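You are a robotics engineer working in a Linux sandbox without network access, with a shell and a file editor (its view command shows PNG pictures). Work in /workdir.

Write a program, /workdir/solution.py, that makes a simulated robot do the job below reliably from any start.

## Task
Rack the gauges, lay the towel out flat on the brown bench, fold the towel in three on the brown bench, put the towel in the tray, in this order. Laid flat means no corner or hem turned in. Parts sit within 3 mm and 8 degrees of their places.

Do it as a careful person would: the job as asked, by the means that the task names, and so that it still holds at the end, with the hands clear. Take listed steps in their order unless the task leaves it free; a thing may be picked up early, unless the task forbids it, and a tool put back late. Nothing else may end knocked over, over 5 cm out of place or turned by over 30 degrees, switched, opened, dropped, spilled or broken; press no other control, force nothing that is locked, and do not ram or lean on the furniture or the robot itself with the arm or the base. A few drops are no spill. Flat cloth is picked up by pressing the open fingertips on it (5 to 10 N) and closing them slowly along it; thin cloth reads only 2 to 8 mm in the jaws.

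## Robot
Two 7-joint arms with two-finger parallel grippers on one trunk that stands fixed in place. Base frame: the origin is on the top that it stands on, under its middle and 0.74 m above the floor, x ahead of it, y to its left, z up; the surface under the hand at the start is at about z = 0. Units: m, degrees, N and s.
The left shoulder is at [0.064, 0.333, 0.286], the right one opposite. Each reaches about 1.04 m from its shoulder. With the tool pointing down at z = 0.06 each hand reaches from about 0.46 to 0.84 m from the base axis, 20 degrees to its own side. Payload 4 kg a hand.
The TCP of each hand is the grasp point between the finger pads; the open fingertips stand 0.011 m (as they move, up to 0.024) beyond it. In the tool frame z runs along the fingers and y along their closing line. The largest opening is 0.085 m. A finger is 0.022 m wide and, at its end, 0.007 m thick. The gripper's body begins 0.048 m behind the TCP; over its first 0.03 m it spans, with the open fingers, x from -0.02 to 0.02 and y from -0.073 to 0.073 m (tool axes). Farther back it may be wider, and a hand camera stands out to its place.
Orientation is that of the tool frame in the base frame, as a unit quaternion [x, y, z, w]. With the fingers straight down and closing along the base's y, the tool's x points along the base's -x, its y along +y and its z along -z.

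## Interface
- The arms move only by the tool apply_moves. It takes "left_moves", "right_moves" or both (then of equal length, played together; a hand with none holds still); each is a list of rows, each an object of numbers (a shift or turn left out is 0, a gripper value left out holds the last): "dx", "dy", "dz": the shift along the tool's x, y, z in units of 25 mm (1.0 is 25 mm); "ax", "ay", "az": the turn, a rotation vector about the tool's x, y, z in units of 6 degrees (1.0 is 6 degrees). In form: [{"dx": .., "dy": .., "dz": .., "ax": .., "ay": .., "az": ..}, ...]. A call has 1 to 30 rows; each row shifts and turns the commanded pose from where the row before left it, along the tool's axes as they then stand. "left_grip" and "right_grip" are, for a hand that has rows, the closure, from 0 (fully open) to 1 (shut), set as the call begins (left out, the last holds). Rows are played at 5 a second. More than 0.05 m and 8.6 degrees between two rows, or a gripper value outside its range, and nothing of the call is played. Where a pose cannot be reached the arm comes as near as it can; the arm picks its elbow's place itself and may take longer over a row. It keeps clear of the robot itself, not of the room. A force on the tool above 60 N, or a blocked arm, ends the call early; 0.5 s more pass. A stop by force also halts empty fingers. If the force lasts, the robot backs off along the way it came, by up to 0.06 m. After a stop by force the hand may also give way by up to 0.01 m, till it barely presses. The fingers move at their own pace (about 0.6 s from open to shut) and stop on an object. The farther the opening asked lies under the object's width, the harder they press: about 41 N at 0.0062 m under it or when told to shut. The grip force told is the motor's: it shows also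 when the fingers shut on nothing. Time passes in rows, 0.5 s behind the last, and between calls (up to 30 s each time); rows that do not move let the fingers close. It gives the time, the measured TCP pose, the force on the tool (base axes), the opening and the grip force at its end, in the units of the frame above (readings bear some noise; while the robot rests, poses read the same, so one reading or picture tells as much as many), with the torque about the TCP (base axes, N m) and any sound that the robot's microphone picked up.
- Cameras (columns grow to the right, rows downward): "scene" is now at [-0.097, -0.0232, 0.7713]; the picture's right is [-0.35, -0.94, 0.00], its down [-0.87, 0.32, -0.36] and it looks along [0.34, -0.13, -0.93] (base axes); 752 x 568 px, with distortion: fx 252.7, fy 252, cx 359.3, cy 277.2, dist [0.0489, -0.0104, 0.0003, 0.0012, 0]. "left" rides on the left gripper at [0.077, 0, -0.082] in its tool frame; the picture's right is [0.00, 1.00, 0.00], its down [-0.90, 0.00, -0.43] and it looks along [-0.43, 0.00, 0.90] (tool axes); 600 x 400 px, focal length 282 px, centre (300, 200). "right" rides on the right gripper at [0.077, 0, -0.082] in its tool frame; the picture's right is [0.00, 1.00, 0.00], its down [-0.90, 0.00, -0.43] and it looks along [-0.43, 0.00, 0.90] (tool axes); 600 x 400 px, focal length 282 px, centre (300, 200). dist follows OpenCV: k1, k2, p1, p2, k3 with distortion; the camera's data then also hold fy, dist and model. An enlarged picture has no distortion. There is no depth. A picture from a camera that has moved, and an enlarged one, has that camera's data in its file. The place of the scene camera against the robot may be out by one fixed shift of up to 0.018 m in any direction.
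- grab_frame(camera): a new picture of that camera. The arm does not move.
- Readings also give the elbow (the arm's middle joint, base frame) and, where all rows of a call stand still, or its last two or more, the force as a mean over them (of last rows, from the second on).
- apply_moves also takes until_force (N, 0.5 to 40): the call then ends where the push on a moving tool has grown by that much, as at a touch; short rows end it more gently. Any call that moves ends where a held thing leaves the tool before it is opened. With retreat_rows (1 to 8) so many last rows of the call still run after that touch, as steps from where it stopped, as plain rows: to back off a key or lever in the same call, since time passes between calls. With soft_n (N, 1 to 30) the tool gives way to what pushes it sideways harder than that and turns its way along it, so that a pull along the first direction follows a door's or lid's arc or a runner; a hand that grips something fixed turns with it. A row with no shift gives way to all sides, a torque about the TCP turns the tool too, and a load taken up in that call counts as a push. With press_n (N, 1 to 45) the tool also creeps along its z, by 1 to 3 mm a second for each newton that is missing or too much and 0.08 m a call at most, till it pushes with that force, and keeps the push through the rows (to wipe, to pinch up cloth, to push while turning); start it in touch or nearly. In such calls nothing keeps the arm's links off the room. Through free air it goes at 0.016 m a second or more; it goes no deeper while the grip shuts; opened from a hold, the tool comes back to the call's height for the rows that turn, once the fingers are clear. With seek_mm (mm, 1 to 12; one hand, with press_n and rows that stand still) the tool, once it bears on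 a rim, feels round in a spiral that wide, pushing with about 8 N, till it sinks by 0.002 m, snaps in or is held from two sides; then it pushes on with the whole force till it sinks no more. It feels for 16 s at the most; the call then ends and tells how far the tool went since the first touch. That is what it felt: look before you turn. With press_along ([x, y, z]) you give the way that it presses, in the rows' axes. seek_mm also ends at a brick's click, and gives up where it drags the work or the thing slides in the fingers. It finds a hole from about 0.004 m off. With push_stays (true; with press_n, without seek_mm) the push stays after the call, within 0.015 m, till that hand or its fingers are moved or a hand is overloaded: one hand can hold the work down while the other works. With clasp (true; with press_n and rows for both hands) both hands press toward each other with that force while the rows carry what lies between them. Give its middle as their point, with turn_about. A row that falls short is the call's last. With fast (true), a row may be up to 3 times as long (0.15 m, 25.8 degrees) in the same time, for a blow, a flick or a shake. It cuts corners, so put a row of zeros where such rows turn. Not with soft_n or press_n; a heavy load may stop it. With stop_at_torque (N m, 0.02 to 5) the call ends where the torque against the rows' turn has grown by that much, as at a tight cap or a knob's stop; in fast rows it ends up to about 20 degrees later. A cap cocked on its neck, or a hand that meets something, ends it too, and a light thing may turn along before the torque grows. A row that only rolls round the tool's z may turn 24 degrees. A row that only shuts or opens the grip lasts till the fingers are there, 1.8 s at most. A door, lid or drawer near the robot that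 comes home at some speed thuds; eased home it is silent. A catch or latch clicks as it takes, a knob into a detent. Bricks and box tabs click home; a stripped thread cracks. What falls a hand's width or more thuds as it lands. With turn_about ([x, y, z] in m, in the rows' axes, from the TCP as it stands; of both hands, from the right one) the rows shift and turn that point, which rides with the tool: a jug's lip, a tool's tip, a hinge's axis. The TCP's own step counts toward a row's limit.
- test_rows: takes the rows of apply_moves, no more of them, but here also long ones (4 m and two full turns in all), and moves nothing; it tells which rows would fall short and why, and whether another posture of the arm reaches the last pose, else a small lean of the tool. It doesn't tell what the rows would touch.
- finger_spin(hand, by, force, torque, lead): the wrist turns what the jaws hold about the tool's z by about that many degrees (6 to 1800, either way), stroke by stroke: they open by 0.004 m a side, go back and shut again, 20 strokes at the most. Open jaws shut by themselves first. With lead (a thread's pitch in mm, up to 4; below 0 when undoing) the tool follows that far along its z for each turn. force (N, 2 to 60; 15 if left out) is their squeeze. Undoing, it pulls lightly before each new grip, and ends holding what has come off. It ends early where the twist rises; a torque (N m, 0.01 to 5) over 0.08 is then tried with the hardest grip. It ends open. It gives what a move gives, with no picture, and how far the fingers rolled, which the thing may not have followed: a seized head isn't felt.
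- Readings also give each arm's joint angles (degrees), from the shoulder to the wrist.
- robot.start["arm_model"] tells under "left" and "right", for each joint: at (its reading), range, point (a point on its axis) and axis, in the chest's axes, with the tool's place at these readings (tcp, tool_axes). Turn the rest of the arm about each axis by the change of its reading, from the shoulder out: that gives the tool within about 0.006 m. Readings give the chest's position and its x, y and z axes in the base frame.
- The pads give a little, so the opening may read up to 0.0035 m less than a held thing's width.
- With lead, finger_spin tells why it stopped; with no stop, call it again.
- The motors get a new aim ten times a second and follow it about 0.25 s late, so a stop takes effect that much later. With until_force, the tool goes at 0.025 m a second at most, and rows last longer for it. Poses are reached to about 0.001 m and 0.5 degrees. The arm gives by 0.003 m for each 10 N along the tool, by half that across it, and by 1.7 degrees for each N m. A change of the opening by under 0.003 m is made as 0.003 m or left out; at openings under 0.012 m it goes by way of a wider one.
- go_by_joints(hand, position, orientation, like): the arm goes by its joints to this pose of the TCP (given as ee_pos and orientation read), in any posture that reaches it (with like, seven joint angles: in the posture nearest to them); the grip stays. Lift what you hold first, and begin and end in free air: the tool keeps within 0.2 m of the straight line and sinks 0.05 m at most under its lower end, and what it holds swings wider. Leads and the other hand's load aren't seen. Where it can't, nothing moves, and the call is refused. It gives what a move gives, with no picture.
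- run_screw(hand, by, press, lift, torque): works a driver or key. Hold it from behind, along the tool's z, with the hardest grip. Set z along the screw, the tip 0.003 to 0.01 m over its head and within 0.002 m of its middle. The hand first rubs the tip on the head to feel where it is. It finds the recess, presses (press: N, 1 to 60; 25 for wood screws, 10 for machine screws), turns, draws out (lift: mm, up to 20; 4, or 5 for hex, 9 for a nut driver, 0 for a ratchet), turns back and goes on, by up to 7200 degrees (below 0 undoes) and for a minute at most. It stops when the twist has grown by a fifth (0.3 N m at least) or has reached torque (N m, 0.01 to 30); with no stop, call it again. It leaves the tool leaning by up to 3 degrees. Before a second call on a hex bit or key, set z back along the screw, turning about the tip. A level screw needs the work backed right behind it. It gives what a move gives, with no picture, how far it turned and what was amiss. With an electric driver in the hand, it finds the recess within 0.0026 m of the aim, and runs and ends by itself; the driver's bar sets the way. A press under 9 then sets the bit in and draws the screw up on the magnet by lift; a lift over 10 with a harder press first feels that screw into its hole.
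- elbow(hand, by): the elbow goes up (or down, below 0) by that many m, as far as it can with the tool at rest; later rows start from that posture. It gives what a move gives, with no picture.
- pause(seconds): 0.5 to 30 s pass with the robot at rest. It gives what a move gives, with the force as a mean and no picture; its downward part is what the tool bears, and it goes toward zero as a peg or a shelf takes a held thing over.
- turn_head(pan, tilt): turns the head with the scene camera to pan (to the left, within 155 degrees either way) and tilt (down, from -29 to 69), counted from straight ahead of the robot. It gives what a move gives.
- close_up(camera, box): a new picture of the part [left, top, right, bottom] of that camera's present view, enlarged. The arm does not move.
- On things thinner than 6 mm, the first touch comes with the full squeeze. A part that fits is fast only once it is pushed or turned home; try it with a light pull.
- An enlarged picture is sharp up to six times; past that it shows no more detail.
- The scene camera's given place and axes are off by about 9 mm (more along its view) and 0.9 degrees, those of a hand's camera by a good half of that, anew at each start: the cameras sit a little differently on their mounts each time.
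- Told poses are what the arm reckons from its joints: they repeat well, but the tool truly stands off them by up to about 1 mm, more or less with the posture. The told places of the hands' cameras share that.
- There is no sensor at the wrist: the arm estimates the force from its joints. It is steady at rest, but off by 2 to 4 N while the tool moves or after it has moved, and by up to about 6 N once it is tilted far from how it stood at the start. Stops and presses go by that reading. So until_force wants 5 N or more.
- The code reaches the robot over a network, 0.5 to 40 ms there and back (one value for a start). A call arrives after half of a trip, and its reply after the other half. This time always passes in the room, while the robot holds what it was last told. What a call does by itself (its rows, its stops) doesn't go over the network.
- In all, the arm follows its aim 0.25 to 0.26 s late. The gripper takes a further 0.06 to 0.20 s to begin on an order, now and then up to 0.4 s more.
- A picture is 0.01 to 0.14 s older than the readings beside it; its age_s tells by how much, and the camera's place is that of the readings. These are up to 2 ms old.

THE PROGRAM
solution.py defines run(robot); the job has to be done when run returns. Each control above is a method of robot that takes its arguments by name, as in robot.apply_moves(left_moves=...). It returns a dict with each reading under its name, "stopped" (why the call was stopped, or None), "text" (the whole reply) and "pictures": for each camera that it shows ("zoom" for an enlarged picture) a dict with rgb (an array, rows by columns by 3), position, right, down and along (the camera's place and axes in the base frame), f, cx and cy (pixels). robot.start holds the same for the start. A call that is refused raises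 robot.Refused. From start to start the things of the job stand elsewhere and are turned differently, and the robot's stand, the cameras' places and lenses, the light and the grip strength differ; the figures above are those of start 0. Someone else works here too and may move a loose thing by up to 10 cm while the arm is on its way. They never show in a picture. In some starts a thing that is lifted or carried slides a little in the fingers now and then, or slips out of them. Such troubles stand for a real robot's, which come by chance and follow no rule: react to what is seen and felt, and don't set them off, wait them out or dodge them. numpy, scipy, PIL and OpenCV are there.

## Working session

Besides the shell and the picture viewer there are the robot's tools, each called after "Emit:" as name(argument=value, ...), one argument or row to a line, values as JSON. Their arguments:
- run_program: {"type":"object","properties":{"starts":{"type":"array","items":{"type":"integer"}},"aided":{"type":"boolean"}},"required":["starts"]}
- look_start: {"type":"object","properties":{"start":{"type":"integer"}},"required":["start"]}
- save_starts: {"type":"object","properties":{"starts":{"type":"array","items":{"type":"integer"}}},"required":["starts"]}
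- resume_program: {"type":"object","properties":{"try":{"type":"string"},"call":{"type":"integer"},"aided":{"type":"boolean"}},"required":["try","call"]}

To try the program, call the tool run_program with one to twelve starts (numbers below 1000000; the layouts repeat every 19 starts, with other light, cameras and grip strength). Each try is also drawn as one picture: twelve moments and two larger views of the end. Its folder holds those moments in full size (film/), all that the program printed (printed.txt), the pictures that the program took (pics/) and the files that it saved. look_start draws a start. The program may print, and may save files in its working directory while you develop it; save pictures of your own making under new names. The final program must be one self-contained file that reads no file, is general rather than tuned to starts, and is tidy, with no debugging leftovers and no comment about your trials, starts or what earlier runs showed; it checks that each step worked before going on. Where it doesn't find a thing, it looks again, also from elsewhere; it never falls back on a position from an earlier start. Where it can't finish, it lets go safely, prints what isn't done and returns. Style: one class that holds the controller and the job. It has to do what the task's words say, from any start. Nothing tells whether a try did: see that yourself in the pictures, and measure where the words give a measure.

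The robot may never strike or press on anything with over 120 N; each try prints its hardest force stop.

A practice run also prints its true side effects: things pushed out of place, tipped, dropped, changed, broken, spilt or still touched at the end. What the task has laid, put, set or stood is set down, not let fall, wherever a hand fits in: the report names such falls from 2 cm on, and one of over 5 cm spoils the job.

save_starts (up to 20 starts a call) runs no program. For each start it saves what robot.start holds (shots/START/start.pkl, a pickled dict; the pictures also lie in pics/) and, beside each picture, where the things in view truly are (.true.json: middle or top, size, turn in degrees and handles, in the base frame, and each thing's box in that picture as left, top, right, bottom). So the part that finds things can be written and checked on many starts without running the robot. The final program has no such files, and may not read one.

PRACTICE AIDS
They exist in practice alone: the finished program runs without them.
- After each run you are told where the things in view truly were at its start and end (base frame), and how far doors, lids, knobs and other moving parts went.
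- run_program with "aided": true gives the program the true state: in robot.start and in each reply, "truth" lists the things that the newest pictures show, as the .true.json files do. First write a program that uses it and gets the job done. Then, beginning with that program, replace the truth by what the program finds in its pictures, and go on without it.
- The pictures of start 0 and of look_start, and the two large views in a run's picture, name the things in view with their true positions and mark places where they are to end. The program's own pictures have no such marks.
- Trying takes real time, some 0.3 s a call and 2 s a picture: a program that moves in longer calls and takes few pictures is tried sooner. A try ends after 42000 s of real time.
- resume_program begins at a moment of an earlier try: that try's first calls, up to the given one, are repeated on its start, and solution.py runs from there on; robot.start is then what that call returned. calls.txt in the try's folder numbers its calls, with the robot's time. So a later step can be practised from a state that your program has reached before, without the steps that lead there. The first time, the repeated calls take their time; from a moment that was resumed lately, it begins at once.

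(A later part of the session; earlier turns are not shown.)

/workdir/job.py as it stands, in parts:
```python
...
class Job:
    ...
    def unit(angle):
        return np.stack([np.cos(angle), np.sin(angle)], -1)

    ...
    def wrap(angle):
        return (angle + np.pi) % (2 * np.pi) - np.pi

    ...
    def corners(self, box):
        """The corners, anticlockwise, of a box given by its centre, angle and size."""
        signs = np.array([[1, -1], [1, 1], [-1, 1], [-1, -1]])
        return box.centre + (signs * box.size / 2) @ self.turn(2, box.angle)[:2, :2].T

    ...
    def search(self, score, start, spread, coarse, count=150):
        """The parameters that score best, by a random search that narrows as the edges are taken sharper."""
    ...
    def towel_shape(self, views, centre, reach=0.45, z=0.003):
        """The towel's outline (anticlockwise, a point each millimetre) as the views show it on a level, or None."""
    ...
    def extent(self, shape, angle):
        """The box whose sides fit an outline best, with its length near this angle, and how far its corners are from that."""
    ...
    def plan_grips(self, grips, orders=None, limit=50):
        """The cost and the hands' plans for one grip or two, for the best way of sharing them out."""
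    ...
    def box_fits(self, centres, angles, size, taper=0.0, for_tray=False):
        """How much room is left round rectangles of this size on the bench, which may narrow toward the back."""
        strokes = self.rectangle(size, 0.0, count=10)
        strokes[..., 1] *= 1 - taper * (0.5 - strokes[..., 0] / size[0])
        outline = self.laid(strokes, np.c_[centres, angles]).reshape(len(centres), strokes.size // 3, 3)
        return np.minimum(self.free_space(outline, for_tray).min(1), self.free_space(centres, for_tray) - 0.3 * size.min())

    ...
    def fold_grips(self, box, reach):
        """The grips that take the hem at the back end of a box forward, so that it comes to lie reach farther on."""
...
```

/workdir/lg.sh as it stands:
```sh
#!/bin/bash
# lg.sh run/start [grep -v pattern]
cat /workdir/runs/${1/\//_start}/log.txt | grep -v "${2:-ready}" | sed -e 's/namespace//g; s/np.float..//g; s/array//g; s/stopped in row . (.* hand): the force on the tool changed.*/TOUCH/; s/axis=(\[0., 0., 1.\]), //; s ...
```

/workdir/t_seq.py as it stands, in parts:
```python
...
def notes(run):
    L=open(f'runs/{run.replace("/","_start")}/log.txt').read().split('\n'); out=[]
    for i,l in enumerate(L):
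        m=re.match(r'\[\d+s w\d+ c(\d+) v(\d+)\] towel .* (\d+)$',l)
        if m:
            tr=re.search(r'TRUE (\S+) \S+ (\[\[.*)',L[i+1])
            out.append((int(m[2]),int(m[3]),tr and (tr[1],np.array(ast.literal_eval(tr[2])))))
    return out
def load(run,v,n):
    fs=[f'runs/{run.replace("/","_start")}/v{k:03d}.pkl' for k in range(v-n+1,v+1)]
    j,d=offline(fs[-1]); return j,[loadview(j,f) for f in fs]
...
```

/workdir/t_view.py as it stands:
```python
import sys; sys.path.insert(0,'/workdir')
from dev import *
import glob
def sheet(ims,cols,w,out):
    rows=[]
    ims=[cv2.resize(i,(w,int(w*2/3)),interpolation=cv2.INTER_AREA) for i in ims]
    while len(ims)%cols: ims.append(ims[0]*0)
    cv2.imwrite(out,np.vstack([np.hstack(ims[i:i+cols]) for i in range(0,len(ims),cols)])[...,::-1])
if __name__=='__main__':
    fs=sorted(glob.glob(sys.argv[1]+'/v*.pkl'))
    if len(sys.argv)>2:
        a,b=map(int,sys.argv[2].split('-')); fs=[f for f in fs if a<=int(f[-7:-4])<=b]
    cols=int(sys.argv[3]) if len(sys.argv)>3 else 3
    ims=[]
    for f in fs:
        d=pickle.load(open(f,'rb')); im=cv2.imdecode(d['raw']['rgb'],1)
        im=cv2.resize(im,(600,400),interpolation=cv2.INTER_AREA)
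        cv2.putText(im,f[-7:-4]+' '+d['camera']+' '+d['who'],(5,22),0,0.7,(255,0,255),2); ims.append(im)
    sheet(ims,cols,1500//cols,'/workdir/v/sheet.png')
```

```bash
cd /workdir && cat > t_crop.py <<'E'
# t_crop.py cols w run/start:v,v  raw crops around the towel
from t_view import *
ims=[]; c,w=int(sys.argv[1]),int(sys.argv[2])
for a in sys.argv[3:]:
    r,ks=a.split(':')
    for k in ks.split(','):
        d=pickle.load(open(f'/workdir/runs/{r.replace("/","_start")}/v%03d.pkl'%int(k),'rb')); im=cv2.imdecode(d['raw']['rgb'],1)
        h=cv2.cvtColor(im,cv2.COLOR_RGB2HSV); m=cv2.morphologyEx(np.uint8((h[...,0]>19)&(h[...,0]<31)&(h[...,1]>140)),cv2.MORPH_OPEN,np.ones((5,5)))
        m=cv2.dilate(m,np.ones((21,21))); n,l,st,_=cv2.connectedComponentsWithStats(m); x,y,W,H,_=st[1+st[1:,4].argmax()]
        s=min(w/(W+10),w*2/3/(H+10)); M=np.array([[s,0,w/2-s*(x+W/2)],[0,s,w/3-s*(y+H/2)]])
        im=cv2.warpAffine(im,M,(w,int(w*2/3)),flags=cv2.INTER_CUBIC); cv2.putText(im,r[4:]+':'+k,(3,16),0,0.55,(255,0,255),2); ims.append(im)
sheet(ims,c,w,'/workdir/v/sheet.png')
E
python3 t_crop.py 4 380 012/78:62,69 012/79:57,64 012/87:60,67 012/89:55,62 012/90:78,85 012/91:84,88 012/92:56,63 012/94:55,62
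```

```text
(no output)
```

View /workdir/v/sheet.png

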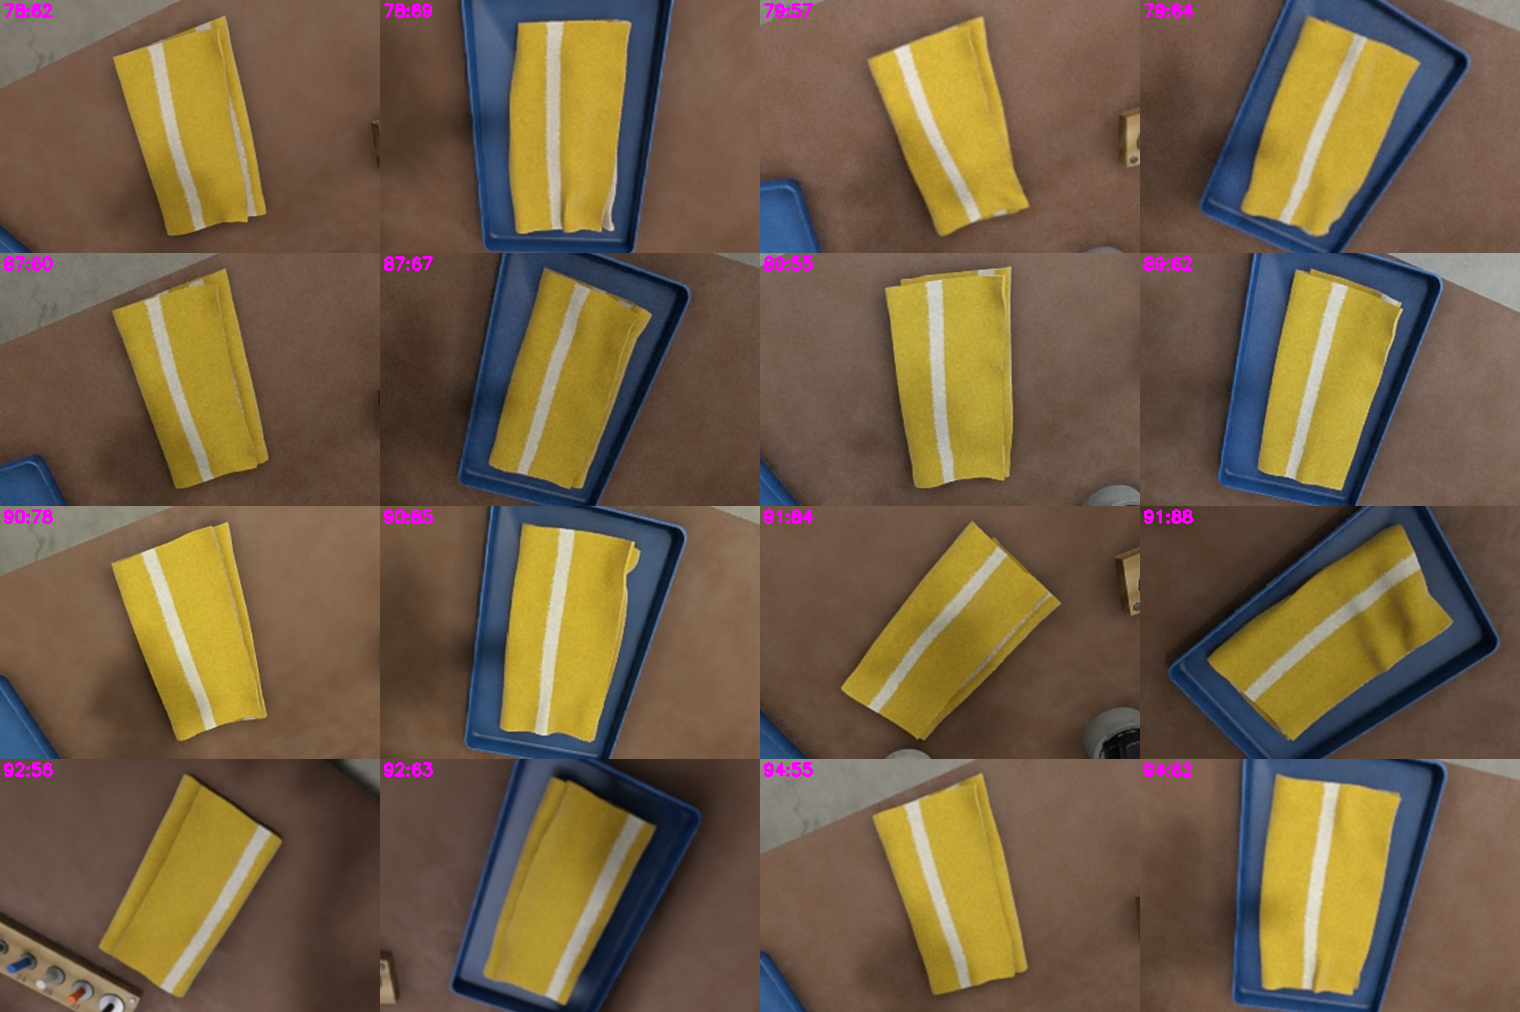

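```bash
cd /workdir && python3 - <<'E'
import re,glob,ast,numpy as np,sys
for f in sorted(glob.glob('runs/012_*/log.txt')):
    L=open(f).read().split('\n'); T=None; out=[]
    for i,l in enumerate(L):
        m=re.search(r'TRUE (\S+) (\S+) (\[\[.*)',l)
        if m: T=(m[1],m[2],np.array(ast.literal_eval(m[3])))
        if 'variant' in l: out.append(l.split()[-1])
        if T and ('FLAT' in l or 'folded?' in l or 'stowed?' in l):
            c=T[2]; d=np.linalg.norm(c[:,None,:2]-c[None,:,:2],axis=-1); 
            s=sorted(d[np.triu_indices(4,1)])
            out.append('| %s top%d z%s d%s'%(T[0],1000*float(T[1]),'/'.join('%d'%(1000*z) for z in c[:,2]),'/'.join('%d'%(1000*x) for x in s[:4])))
    print(f[14:16],*out[:1],*out[-4:])
E
python3 - <<'E'
import pickle
d=pickle.load(open('/workdir/runs/012_start90/v085.pkl','rb'))
for t in d['state']['truth']: 
    if 'gauge' not in t['name']: print(t)
E
```

```text
78 0.0 | 0.99 top10 z3/3/6/4 d264/276/426/431 | 0.69 top19 z18/15/5/4 d163/170/272/274 | 0.37 top31 z12/13/23/31 d94/117/271/272 | 0.33 top35 z16/14/25/30 d87/107/272/274
79 0.04 | 1.0 top11 z6/5/3/5 d266/269/429/435 | 0.66 top19 z13/14/3/5 d138/157/268/273 | 0.35 top30 z13/23/28/25 d118/133/265/265 | 0.34 top35 z16/18/15/26 d122/124/267/270
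82 0.0 0.0
85 0.04 0.04
86 0.0 | 0.98 top14 z9/4/3/6 d268/272/422/433 | 0.69 top18 z7/4/13/14 d154/158/270/277 | 0.37 top23 z21/21/11/9 d107/121/270/274 | 0.36 top34 z28/21/14/13 d92/115/268/275
87 0.04 | 0.99 top11 z3/3/3/3 d267/269/429/438 | 0.68 top19 z18/16/4/3 d150/152/270/274 | 0.36 top25 z13/12/17/25 d111/120/266/270 | 0.35 top39 z14/19/23/36 d108/112/267/274
89 0.04 | 0.98 top12 z3/12/3/4 d263/267/424/432 | 0.68 top21 z16/9/3/3 d140/166/269/273 | 0.36 top33 z15/13/29/33 d116/123/269/270 | 0.33 top50 z16/14/28/50 d113/122/268/276
90 0.0 | 1.0 top10 z5/3/3/3 d266/276/426/434 | 0.7 top20 z20/18/3/3 d162/170/268/275 | 0.36 top30 z12/12/24/30 d106/116/271/273 | 0.35 top42 z13/16/41/40 d101/110/270/273
91 0.04 | 0.98 top17 z3/4/3/3 d269/277/410/435 | 0.69 top19 z10/16/3/3 d153/160/266/277 | 0.37 top30 z20/10/23/23 d94/125/266/273 | 0.33 top50 z10/14/29/41 d88/119/250/251
92 0.0 | 0.99 top12 z3/3/3/3 d266/279/431/434 | 0.68 top19 z3/3/19/19 d152/164/269/278 | 0.38 top28 z19/22/20/13 d88/106/269/272 | 0.33 top39 z34/39/14/16 d88/102/273/274
93 0.04 | 0.98 top16 z3/3/3/8 d270/275/407/430 | 0.66 top25 z9/22/3/8 d119/154/261/275 | 0.35 top30 z20/22/23/20 d105/115/259/272 | 0.33 top36 z20/22/34/17 d110/130/254/275
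94 0.0 | 0.98 top10 z3/5/3/3 d265/269/426/439 | 0.68 top18 z9/10/3/3 d141/165/272/277 | 0.37 top29 z10/9/16/29 d106/122/271/273 | 0.35 top34 z13/12/21/27 d108/122/270/273
{'name': 'towel', 'centre': [0.313, 0.401, 0.015], 'corners': [[0.452, 0.355, 0.021], [0.44, 0.491, 0.02], [0.164, 0.456, 0.012], [0.186, 0.319, 0.007]], 'top_z': 0.042, 'own_corners': [[0.168, 0.434, 0.013], [0.439, 0.468, 0.016], [0.46, 0.369, 0.041], [0.193, 0.326, 0.04]], 'lies_open': 0.35}
{'name': 'brown bench', 'top': [0.145, 0.13, 0.0], 'size': [1.38, 0.73], 'yaw': 90.0}
{'name': 'tray', 'top': [0.308, 0.406, 0.004], 'size': [0.214, 0.344], 'yaw': 95.0}
{'name': 'blue tray', 'centre': [0.308, 0.406, 0.018], 'size': [0.22, 0.35, 0.035], 'yaw': 95.0, 'tilt': 0, 'foot_top_z': [0.0, 0.035]}
```

```bash
cd /workdir && python3 t_seq.py 300 5 012/90:51,54,57,60,63 012/93:57,61,65 012/91:63,73 012/87:43,47,50 012/79:47 012/82:50;  W=200 ./lg.sh 012/90 | sed -n '/c201 v54/,/c258 v63/p' | grep "touch\|pinched\|sight\|choice 3.5\|choice 3.9" | cut -c1-170
```

```text
[420s c201 v54] choice 3.5 0.44 False [([ 0.297, -0.264 ]), ([0.389, 0.089])]
[434s c206 v55] sight right [-0.007 0.008] 0.001 160
[434s c207 v56] sight left [-0.002 0.004] 0.000 148
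[439s c210 v56] touch [(([ 0.000, -0.000, 0.014]), ([-0.4, -1.7, 0.7])), (([ 0.000, 0.000, -0. ]), ([0.1, 0.8, 3.1]))]
[446s c212 v56] pinched [(0.0, 35.5), (0.006, 4.1)]
[460s c220 v57] choice 3.5 0.28 False [([ 0.459, -0.088]), ([ 0.297, -0.249])]
[460s c220 v57] choice 3.9 0.28 False [([ 0.459, -0.087]), ([0.394, 0.096])]
[474s c225 v58] sight right [-0.002 -0.002] 0.001 175
[474s c226 v59] sight left [-0.001 -0.002] 0.000 148
[479s c229 v59] touch [(([-0. , -0.000, 0.014]), ([-2.1, -1.8, 0.1])), (([ 0.000, -0.000, -0.000]), ([-0.7, 0. , 3. ]))]
[482s c231 v59] pinched [(0.0, 35.1), (0.004, 43.7)]
[495s c239 v60] choice 3.9 0.44 True [([0.256, 0.205 ]), ([ 0.291, -0.147])]
[505s c244 v61] sight left [ 0.000 -0.007] 0.000 204
[505s c245 v62] sight right [-0. -0.006] 0.002 155
[510s c248 v62] touch [(([-0. , 0.000, -0.000]), ([2.2, 1. , 1. ])), (([0.000, 0.000, 0.018]), ([ 0. , -0.4, 2.8]))]
[517s c250 v62] pinched [(0.007, 16.1), (0.0, 32.6)]
```

View /workdir/v/sheet.png

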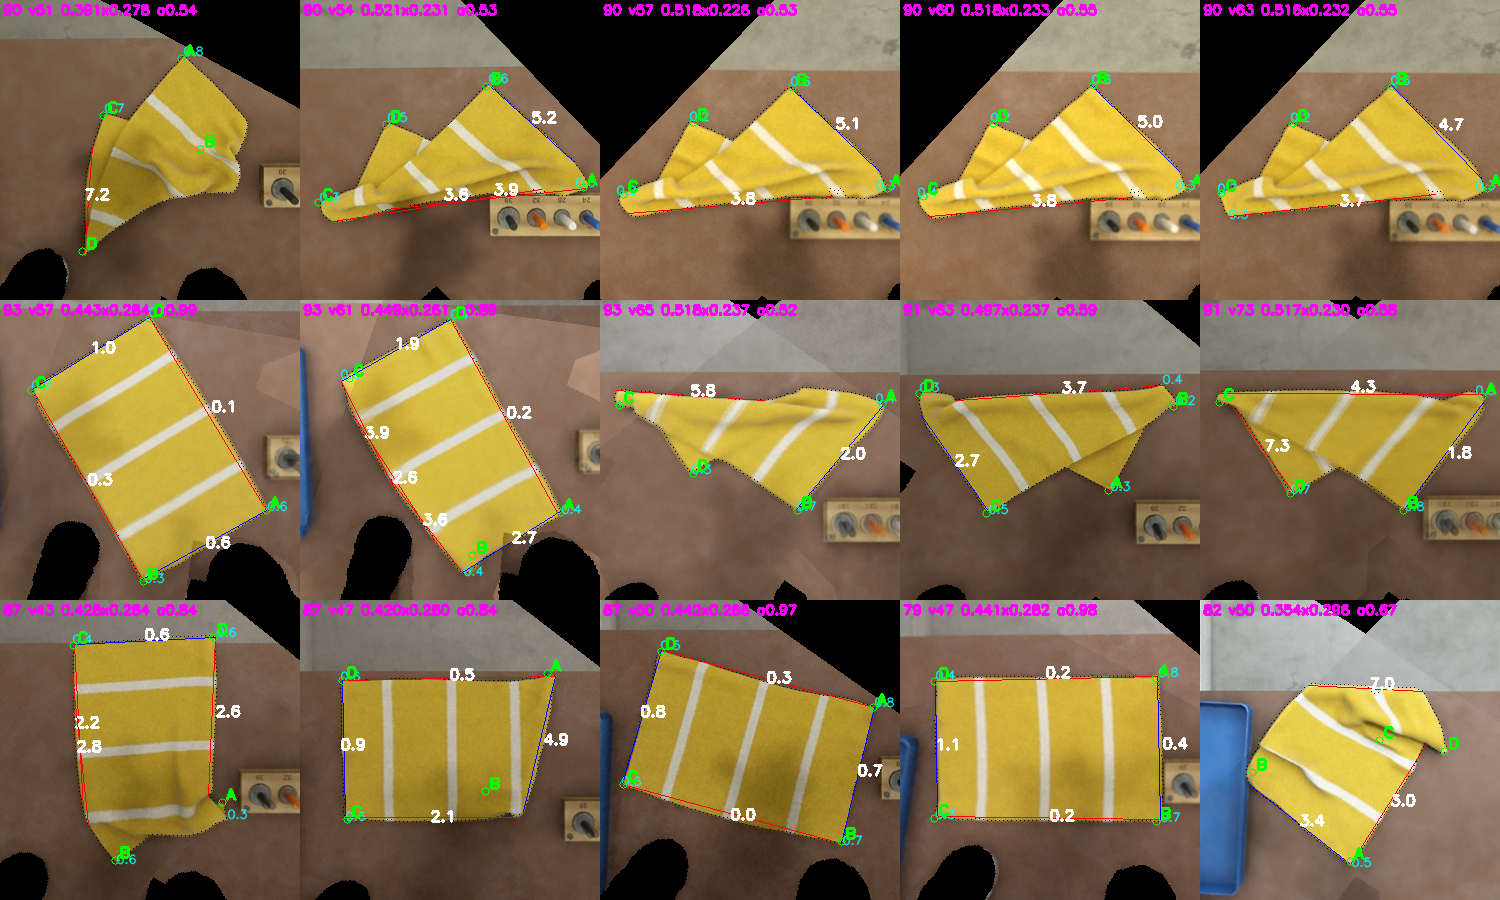

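```bash
cd /workdir && cat t_chk2.py; cat t_stow.py; W=200 ./lg.sh 012/93 | grep -A1 "laying" | grep -B1 chosen | grep laying | cut -c1-150;  W=200 ./lg.sh 012/93 | grep "towel \[" | cut -c1-100; python3 - <<'E'
from t_seq import *
for run,v in(('012/93',57),('012/87',50),('012/79',47)):
    n=[x for x in notes(run) if x[0]==v][0][1]; j,vs=load(run,v,n); j.note=lambda *a:0
    sh=j.towel_shape(vs,j.heap.mean(0)); box=j.extent(sh,sh.box.angle)
    print(run,box.centre,round(box.angle/DEG),[(h.centre.round(3).tolist(),round(h.angle/DEG),round(float(h.cost),1),round(float(h.room),3)) for h in j.homes[:6]])
    print([j.plan_grips(j.fold_grips(Record(**{**vars(box),'angle':box.angle+t}),2*box.size[0]/3),limit=500)[0] for t in(0,np.pi)])
E
```

```text
from t_seq import *
cache={}
for a in sys.argv[1:]:
    run,*sel=a.split(':'); N=[x for x in notes(run) if not sel or str(x[0]) in sel[0].split(',')]
    for v,n,tr in N:
        j,vs=load(run,v,n); sh=j.towel_shape(vs,j.heap.mean(0)); L=[]
        j.log=lambda *a:L.append(a); j.last_holds=np.full((1,2),np.inf)
        if run not in cache: cache[run]=(j.find_homes(),{})
        j.homes,j.layings=cache[run]
        j.pinch=lambda plans,shape:False
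        t=time.time()
        try: j.spread_towel(sh)
        except RuntimeError as e: print(e)
        print(run,v,tr[0],'%.0fs'%(time.time()-t),L[-1][1:])
        for c,l in zip(L[0:8:2],L[1:8:2]):
            if c[0]=='choice': print('      ',c[1],round(c[2],2),c[3],l[2] and (l[2][0][0][0],l[2][1].round(2),*l[2][2:]),l[3])
from t_chk3 import *
for a in sys.argv[1:]:
    run,v=a.split(':'); v=int(v); n={x[0]:x[1] for x in notes(run)}[v]
    j,vs=load(run,v,n); sh=j.towel_shape(vs,j.heap.mean(0),z=0.008); j.heap=sh.cells
    ang=j.extent(sh,sh.box.angle+np.pi/2).angle
    if j.unit(ang)@(j.tray.centre-sh.box.centre)>0: ang+=np.pi
    print('==',a,'packet',sh.box.centre,round(j.wrap(ang)/DEG),'tray',j.tray.centre,round(j.wrap(j.tray.angle)/DEG)); t=time.time()
    def slide(goal):
        if np.linalg.norm(goal-j.tray.centre)>0.01: p=j.plan_sliding(goal); print('  slide',p.hand,round(p.cost,1),p.position,p.offsets[[2,4],:2].ravel())
        j.tray=Record(**{**vars(j.tray),'centre':goal}); return True
    j.slide_tray=slide
    ok=j.move_tray(lambda:j.plan_stowing(sh,ang,2)[0],0.03); c,pl=j.plan_stowing(sh,ang,2); print('  ',ok,round(c,1),'%.0fs'%(time.time()-t),pl and [(h,round(p.turn/DEG)) for h,p in pl.items()])
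    if pl and os.environ.get('D'): detail(j,pl)
[271s c133 v41] laying 0.44 (['right', 'left'], ([0.35, 0.21]), 0, 0.08, [np.int64(1), np.int64(-1)]) 19.4
[326s c149 v43] laying 0.44 (['right', 'left'], ([0.242, 0.198]), -60, 0.08, [np.int64(1), np.int64(-1)]) 16.0
[364s c164 v45] laying 0.44 (['left', 'right'], ([0.35, 0.21]), 180, 0.08, [np.int64(1), np.int64(1)]) 20.0
[434s c190 v49] laying 0.0 (['left'], ([0.326, 0.222]), 90, 0.08, [0]) 6.2
[504s c215 v53] laying 0.44 (['right', 'left'], ([0.242, 0.198]), -60, 0.08, [1, -1]) 16.3
[565s c239 v57] laying 0.44 (['left', 'right'], ([0.242, 0.198]), 120, 0.08, [1, -1]) 13.1
[630s c263 v61] laying 0.44 (['left', 'right'], ([0.242, 0.198]), 120, 0.08, [1, -1]) 13.3
[712s c290 v65] laying 0.28 (['left', 'right'], ([0.242, 0.198]), -150, 0.08, [np.int64(1), np.int64(-1)]) 18.9
[271s c133 v41] towel [0.270 0.249] 177 [0.264 0.234] 0.329 1
[326s c149 v43] towel [0.342 0.214] 102 [0.456 0.191] 0.47 1
[364s c164 v45] towel [0.345 0.192] 97 [0.494 0.217] 0.583 1
[434s c190 v49] towel [0.377 0.092] 85 [0.501 0.254] 0.595 2
[504s c215 v53] towel [0.249 0.208] 29 [0.445 0.280] 0.966 2
[565s c239 v57] towel [0.250 0.182] 31 [0.442 0.284] 0.987 2
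[630s c263 v61] towel [0.239 0.205] 30 [0.448 0.260] 0.89 2
[712s c290 v65] towel [0.371 0.106 ] 91 [0.517 0.237] 0.525 2
[780s c315 v69] towel [0.251 0.198] 27 [0.438 0.283 ] 0.96 2
[830s c339 v73] towel [0.304 0.225] 28 [0.298 0.278] 0.633 2
[870s c359 v76] towel [0.250 0.201] 118 [0.291 0.152] 0.339 1
[918s c379 v80] towel [0.273 0.599 ] 2 [0.288 0.151] 0.32 1
012/93 [0.2501 0.1826] 31 [([0.242, 0.198], 210, 11.6, 0.013)]
[np.float64(56.944684876065985), np.float64(1.092216463221016)]
012/87 [0.2889 0.1606] 75 [([0.314, 0.162], 90, 1.1, 0.029), ([0.35, 0.162], 90, 1.4, 0.029), ([0.302, 0.162], 255, 2.6, 0.021), ([0.278, 0.174], 90, 3.2, 0.028), ([0.314, 0.174], 105, 3.3, 0.012), ([0.314, 0.198], 90, 3.8, 0.009)]
[np.float64(51.814986171164215), np.float64(1.3538032229212003)]
012/79 [0.3003 0.175 ] 90 [([0.302, 0.198], 90, 3.1, 0.011), ([0.254, 0.198], 210, 9.6, 0.011)]
[np.float64(0.2193102531757215), np.float64(1.2691736805200082)]
```

```bash
cd /workdir && cat > t_ind.py <<'E'
from t_seq import *
run,v='012/93',57
n=[x for x in notes(run) if x[0]==v][0][1]; j,vs=load(run,v,n); j.note=lambda *a:0
print(j.rack.centre,j.tray.centre,j.tray.angle/DEG,j.corners(j.bench))
def grips(box,reach,ind):
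    g=j.fold_grips(box,reach); ac=j.at(j.unit(box.angle+np.pi/2),0.)
    g[0].points=g[0].points+ind[0]*ac; g[1].points=g[1].points-ind[1]*ac; return g
for cx,cy,a in [(0.35,0.21,90),(0.35,0.235,90),(0.32,0.21,90),(0.30,0.21,90),(0.33,0.21,75),(0.33,0.21,105),(0.25,0.1826,31),(0.25,0.2,31),(0.242,0.21,31),(0.3,0.22,60)]:
    out=[]
    for t in (0,np.pi):
        box=Record(centre=np.array([cx,cy]),angle=a*DEG+t,size=TOWEL_SIZE)
        res=[]
        for ind in((0,0),(0.04,0),(0,0.04),(0.04,0.04)):
            c,p=j.plan_grips(grips(box,0.293,ind),limit=500); res.append('%.1f%s'%(c,list(p)[0][0] if p else ''))
        out.append(res)
    print(cx,cy,a,round(j.box_fits(box.centre[None],np.array([box.angle]),TOWEL_SIZE)[0],3),out)
E
python3 t_ind.py
```

```text
[ 0.2377 -0.1842] [0.2567 0.5896] 182.73515532929346 [[ 0.5226  0.8786]
 [-0.2198  0.8788]
 [-0.2203 -0.5184]
 [ 0.522  -0.5187]]
0.35 0.21 90 0.027 [['0.1l', '0.1l', '0.1l', '0.2l'], ['50.3r', '50.2r', '50.3r', '50.2r']]
0.35 0.235 90 0.022 [['0.2l', '0.3l', '0.1l', '0.2l'], ['50.4r', '50.3r', '50.4r', '50.2r']]
0.32 0.21 90 0.027 [['0.2l', '0.5l', '0.1l', '0.1l'], ['50.4r', '50.6r', '50.8r', '50.5r']]
0.3 0.21 90 0.027 [['0.2l', '1.4l', '0.1l', '0.1l'], ['50.4r', '50.4r', '51.4r', '51.0r']]
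0.33 0.21 75 0.0 [['0.3l', '3.1l', '0.2l', '1.0l'], ['51.2l', '50.3r', '52.6r', '50.5r']]
0.33 0.21 105 -0.002 [['0.7l', '1.0l', '0.1l', '0.1l'], ['1.5r', '50.2r', '2.6r', '50.6r']]
0.25 0.1826 31 0.012 [['57.0r', 'inf', '55.5r', '55.9l'], ['1.1l', '3.7l', '4.6l', '4.3l']]
0.25 0.2 31 0.012 [['7.1r', 'inf', '6.3r', '57.9r'], ['1.4l', '3.8l', '6.0l', '4.4l']]
0.242 0.21 31 0.005 [['7.8r', '60.5r', '7.2r', '58.4r'], ['1.9l', '4.1l', '6.0l', '4.7l']]
0.3 0.22 60 -0.009 [['0.5l', '55.6r', '3.4l', '1.7l'], ['50.5r', '53.7l', '52.5r', '51.2r']]
```

```bash
cd /workdir && grep -h "\] fold \[" runs/01[12]_*/log.txt | sed 's/.*\] [0-9.]* \[//' | tr -d "()'[]" | sort | uniq -c | sort -n -r | tr '\n' ';'; cat > t_ind.py <<'E'
from t_seq import *
run,v='012/93',57
n=[x for x in notes(run) if x[0]==v][0][1]; j,vs=load(run,v,n); j.note=lambda *a:0
def grips(box,reach,sl):
    g=j.fold_grips(box,reach)
    for x,side in zip(g,(-1,1)):
        for s in sl:
            for f in(0,np.pi): x.turns[s*DEG*side+f]=2+(s<0)
    return g
for cx,cy,a in [(0.35,0.21,90),(0.35,0.235,90),(0.32,0.21,90),(0.30,0.21,90),(0.33,0.21,75),(0.33,0.21,97),(0.25,0.1826,31),(0.25,0.2,31),(0.2889,0.1606,75)]:
    out=[]
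    for t in (0,np.pi):
        box=Record(centre=np.array([cx,cy]),angle=a*DEG+t,size=TOWEL_SIZE)
        res=[]
        for sl in((),(35,-35),(45,-45)):
            c,p=j.plan_grips(grips(box,0.293,sl),limit=500); res.append('%.1f%s'%(c,' '.join('%s%d'%(h[0],j.wrap(2*q.turn)/2/DEG*s) for (h,q),s in zip(p.items(),(-1,1))) if p else ''))
        out.append(res)
    print(cx,cy,a,round(j.box_fits(box.centre[None],np.array([box.angle]),TOWEL_SIZE)[0],3),out)
E
python3 t_ind.py
```

```text
      9 right, 0, left, 0;      6 right, -22, left, 0;      5 right, 180, left, 180;      5 left, 180, right, 180;      5 left, 0, right, 0;      2 right, 180, left, 0;      2 left, 180, right, 0;      1 right, 158, left, 202;      1 left, 180, right, 158;0.35 0.21 90 0.027 [['0.1l0 r0', '0.1l0 r0', '0.1l0 r0'], ['50.3r0 l0', '2.8r35 l0', '2.4r45 l0']]
0.35 0.235 90 0.022 [['0.2l0 r0', '0.2l0 r0', '0.2l0 r0'], ['50.4r0 l0', '4.6r35 l0', '2.7r45 l0']]
0.32 0.21 90 0.027 [['0.2l0 r0', '0.2l0 r0', '0.2l0 r0'], ['50.4r0 l0', '2.3r35 l0', '2.4r45 l0']]
0.3 0.21 90 0.027 [['0.2l0 r0', '0.2l0 r0', '0.2l0 r0'], ['50.4r0 l0', '2.7r35 l0', '2.7r45 l0']]
0.33 0.21 75 0.0 [['0.3l0 r0', '0.3l0 r0', '0.3l0 r0'], ['51.2l0 r0', '3.9r35 l0', '2.7r45 l0']]
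0.33 0.21 97 0.012 [['0.2l0 r0', '0.2l0 r0', '0.2l0 r0'], ['50.3r0 l0', '2.3r35 l0', '2.3r45 l0']]
0.25 0.1826 31 0.012 [['57.0r0 l0', '5.9r0 l35', '6.3r0 l45'], ['1.1l0 r0', '1.1l0 r0', '1.1l0 r0']]
0.25 0.2 31 0.012 [['7.1r0 l0', '5.8r0 l35', '6.6r0 l45'], ['1.4l0 r0', '1.4l0 r0', '1.4l0 r0']]
0.2889 0.1606 75 -0.016 [['54.7r0 l0', '4.9r0 l35', '4.0r0 l45'], ['1.3r22 l0', '1.3r22 l0', '1.3r22 l0']]
```

```bash
cd /workdir && ./tw.sh $(ls runs | grep "^01[012]" | sed 's/_start/\//') | grep -c chosen; ./tw.sh $(ls runs | grep "^01[012]" | sed 's/_start/\//') | grep "LOST\|car0\|/0$\|left the" | cut -c1-150; grep -h "\] laid\|\] carried" runs/01[012]_*/log.txt | wc -l; grep -h "chosen" runs/01[012]_*/log.txt | wc -l; cat ed.py t_mock.py
```

```text
0
251
99
def sub(f,a,b,n=1):
    s=open(f).read(); assert s.count(a)>=1,(f,a); open(f,'w').write(s.replace(a,b) if n==0 else s.replace(a,b,n))
def between(f,a,b,new):
    s=open(f).read(); i=s.index(a); k=s.index(b,i) if b else len(s); open(f,'w').write(s[:i]+new+s[k:])
from t_seq import *
class Mock:
    Refused=KeyError
    def __init__(s,j): s.j=j; s.p={h:j.aim[h] for h in HANDS}; s.w=dict.fromkeys(HANDS,0.085); s.thick=0.005
    def rep(s,stopped=None):
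        r=dict(stopped=stopped,text='',time_s=0)
        for h in HANDS:
            r[h+'_ee_pos']=s.p[h][0]; r[h+'_orientation']=Rotation.from_matrix(s.p[h][1]).as_quat(); r[h+'_width']=s.w[h]; r[h+'_grasp_force']=30*(s.w[h]<0.01)
            r[h+'_elbow']=s.j.placed(h,s.j.posture(h,*s.p[h]))[2]
        return r
    def go_by_joints(s,hand,position,orientation,like): s.p[hand]=np.array(position),Rotation.from_quat(orientation).as_matrix(); return s.rep()
    def apply_moves(s,**k):
        for h in HANDS:
            if h+'_grip' in k: s.w[h]=max(s.thick,0.085*(1-k[h+'_grip']))
            P,R=s.p[h]; rows=k.get(h+'_moves',[]); assert h+'_moves' not in k or 1<=len(rows)<=30,len(rows)
            for r in rows:
                d=0.025*np.array([r['dx'],r['dy'],r['dz']]); a=6*np.array([r['ax'],r['ay'],r['az']]); assert np.linalg.norm(d)<=0.05 and np.linalg.norm(a)<=8.6,(d,a)
                P=P+R@d; R=R@Rotation.from_rotvec(a,degrees=True).as_matrix()
            s.p[h]=P,R
        return s.rep()
run=sys.argv[1]; N=notes(run); shapes=[]
for v,n,_ in N:
    j,vs=load(run,v,n); shapes.append(j.towel_shape(vs,j.heap.mean(0)))
j,vs=load(run,*N[0][:2]); j.robot=Mock(j); j.rounds=12; j.draw=0.04; j.last_holds=np.full((1,2),np.inf); j.tray_home=None
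it=iter(shapes)
def ft(z=0):
    s=next(it); j.heap=s.cells; return s
j.find_towel=ft; j.picture=lambda h:vs[0]; j.sight_pinch=lambda *a:True; j.find_tray=lambda:0; j.fit_outline=lambda v,o,p,*a:(np.array(p),0.5)
j.get_ready=lambda:0; j.check_racked=lambda *a:0; j.is_stowed=lambda:True
j.log=lambda *a:a[0] in('choice','laying','touch','laid','taut') or print(str(a)[:260] if a[0]!='ERROR' else a[1])
j.run()Traceback (most recent call last):
  File "<stdin>", line 22, in <module>
IndexError: list index out of range
Traceback (most recent call last):
  File "<stdin>", line 22, in <module>
IndexError: list index out of range
```

```bash
cd /workdir && for d in runs/01[012]_*; do grep -H "\] laid\|\] carried" $d/log.txt | sed 's/np.float..//g' | grep "laid \[(0\.0[0-1]\?[0-9]\?, \|(0\.000\|(0\.0,\|carried.*\[0\.0,\|carried.* 0\.0\]\|carried.*0\.000" ; done | cut -c1-200 | head; grep -h "!!" runs/01[012]_*/log.txt | grep "left the tool" | wc -l; grep -h "\] laid" runs/01[012]_*/log.txt | wc -l
```

```text
runs/010_start40/log.txt:[248s w769 c159 v45] laid [(0.004, array([ 1.1, -2.2,  7.6]))] [array([0.3971, 0.193 , 0.029 ])]
runs/010_start43/log.txt:[292s w918 c174 v45] laid [(0.004, array([-1.5, -0.2,  5.3]))] [array([0.3976, 0.193 , 0.029 ])]
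runs/010_start46/log.txt:[327s w1210 c189 v47] laid [(0.004, array([-3.2,  2.6,  2.5])), (0.0056, array([-1.3, -2.8, -0.3]))] [array([ 0.455 , -0.1938,  0.0286]), array([0.4518, 0.3195, 0.0342])]
runs/010_start49/log.txt:[231s w744 c144 v41] laid [(0.004, array([ 0.9,  4.2, 12.2]))] [array([ 0.397, -0.193,  0.029])]
runs/011_start58/log.txt:[372s w1526 c181 v44] laid [(0.004, array([ 0.1,  3.6, 10.9])), (0.0036, array([-0.3,  1.9,  6.6]))] [array([ 0.2073, -0.0158,  0.029 ]), array([ 0.4138, -0.0162,  0.031 ])]
runs/011_start59/log.txt:[425s w1614 c227 v54] laid [(0.004, array([-0.1,  4.2, -0.2])), (0.0048, array([ 5.7, -1.2,  0.3]))] [array([0.0998, 0.0234, 0.3368]), array([0.1059, 0.3893, 0.3379])]
runs/011_start59/log.txt:[426s w1623 c228 v54] laid [(0.004, array([-0.2,  9.2,  3.1])), (0.0048, array([ 4.8, -0.3, 11. ]))] [array([0.0988, 0.0262, 0.3132]), array([0.106 , 0.39  , 0.3204])]
runs/011_start65/log.txt:[257s w709 c147 v40] laid [(0.004, array([ 0.1,  1. , -1.1]))] [array([ 0.4124, -0.1651,  0.496 ])]
runs/011_start65/log.txt:[262s w760 c148 v40] laid [(0.004, array([ 1.7, -2.4,  3.8]))] [array([0.2887, 0.3246, 0.029 ])]
runs/011_start65/log.txt:[397s w1423 c201 v47] laid [(0.004, array([-0.9,  0.5,  1. ])), (0.004, array([ 3.8,  1.3, -0.9]))] [array([ 0.4378, -0.156 ,  0.494 ]), array([ 0.2093, -0.1419,  0.4968])]
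36
202
```

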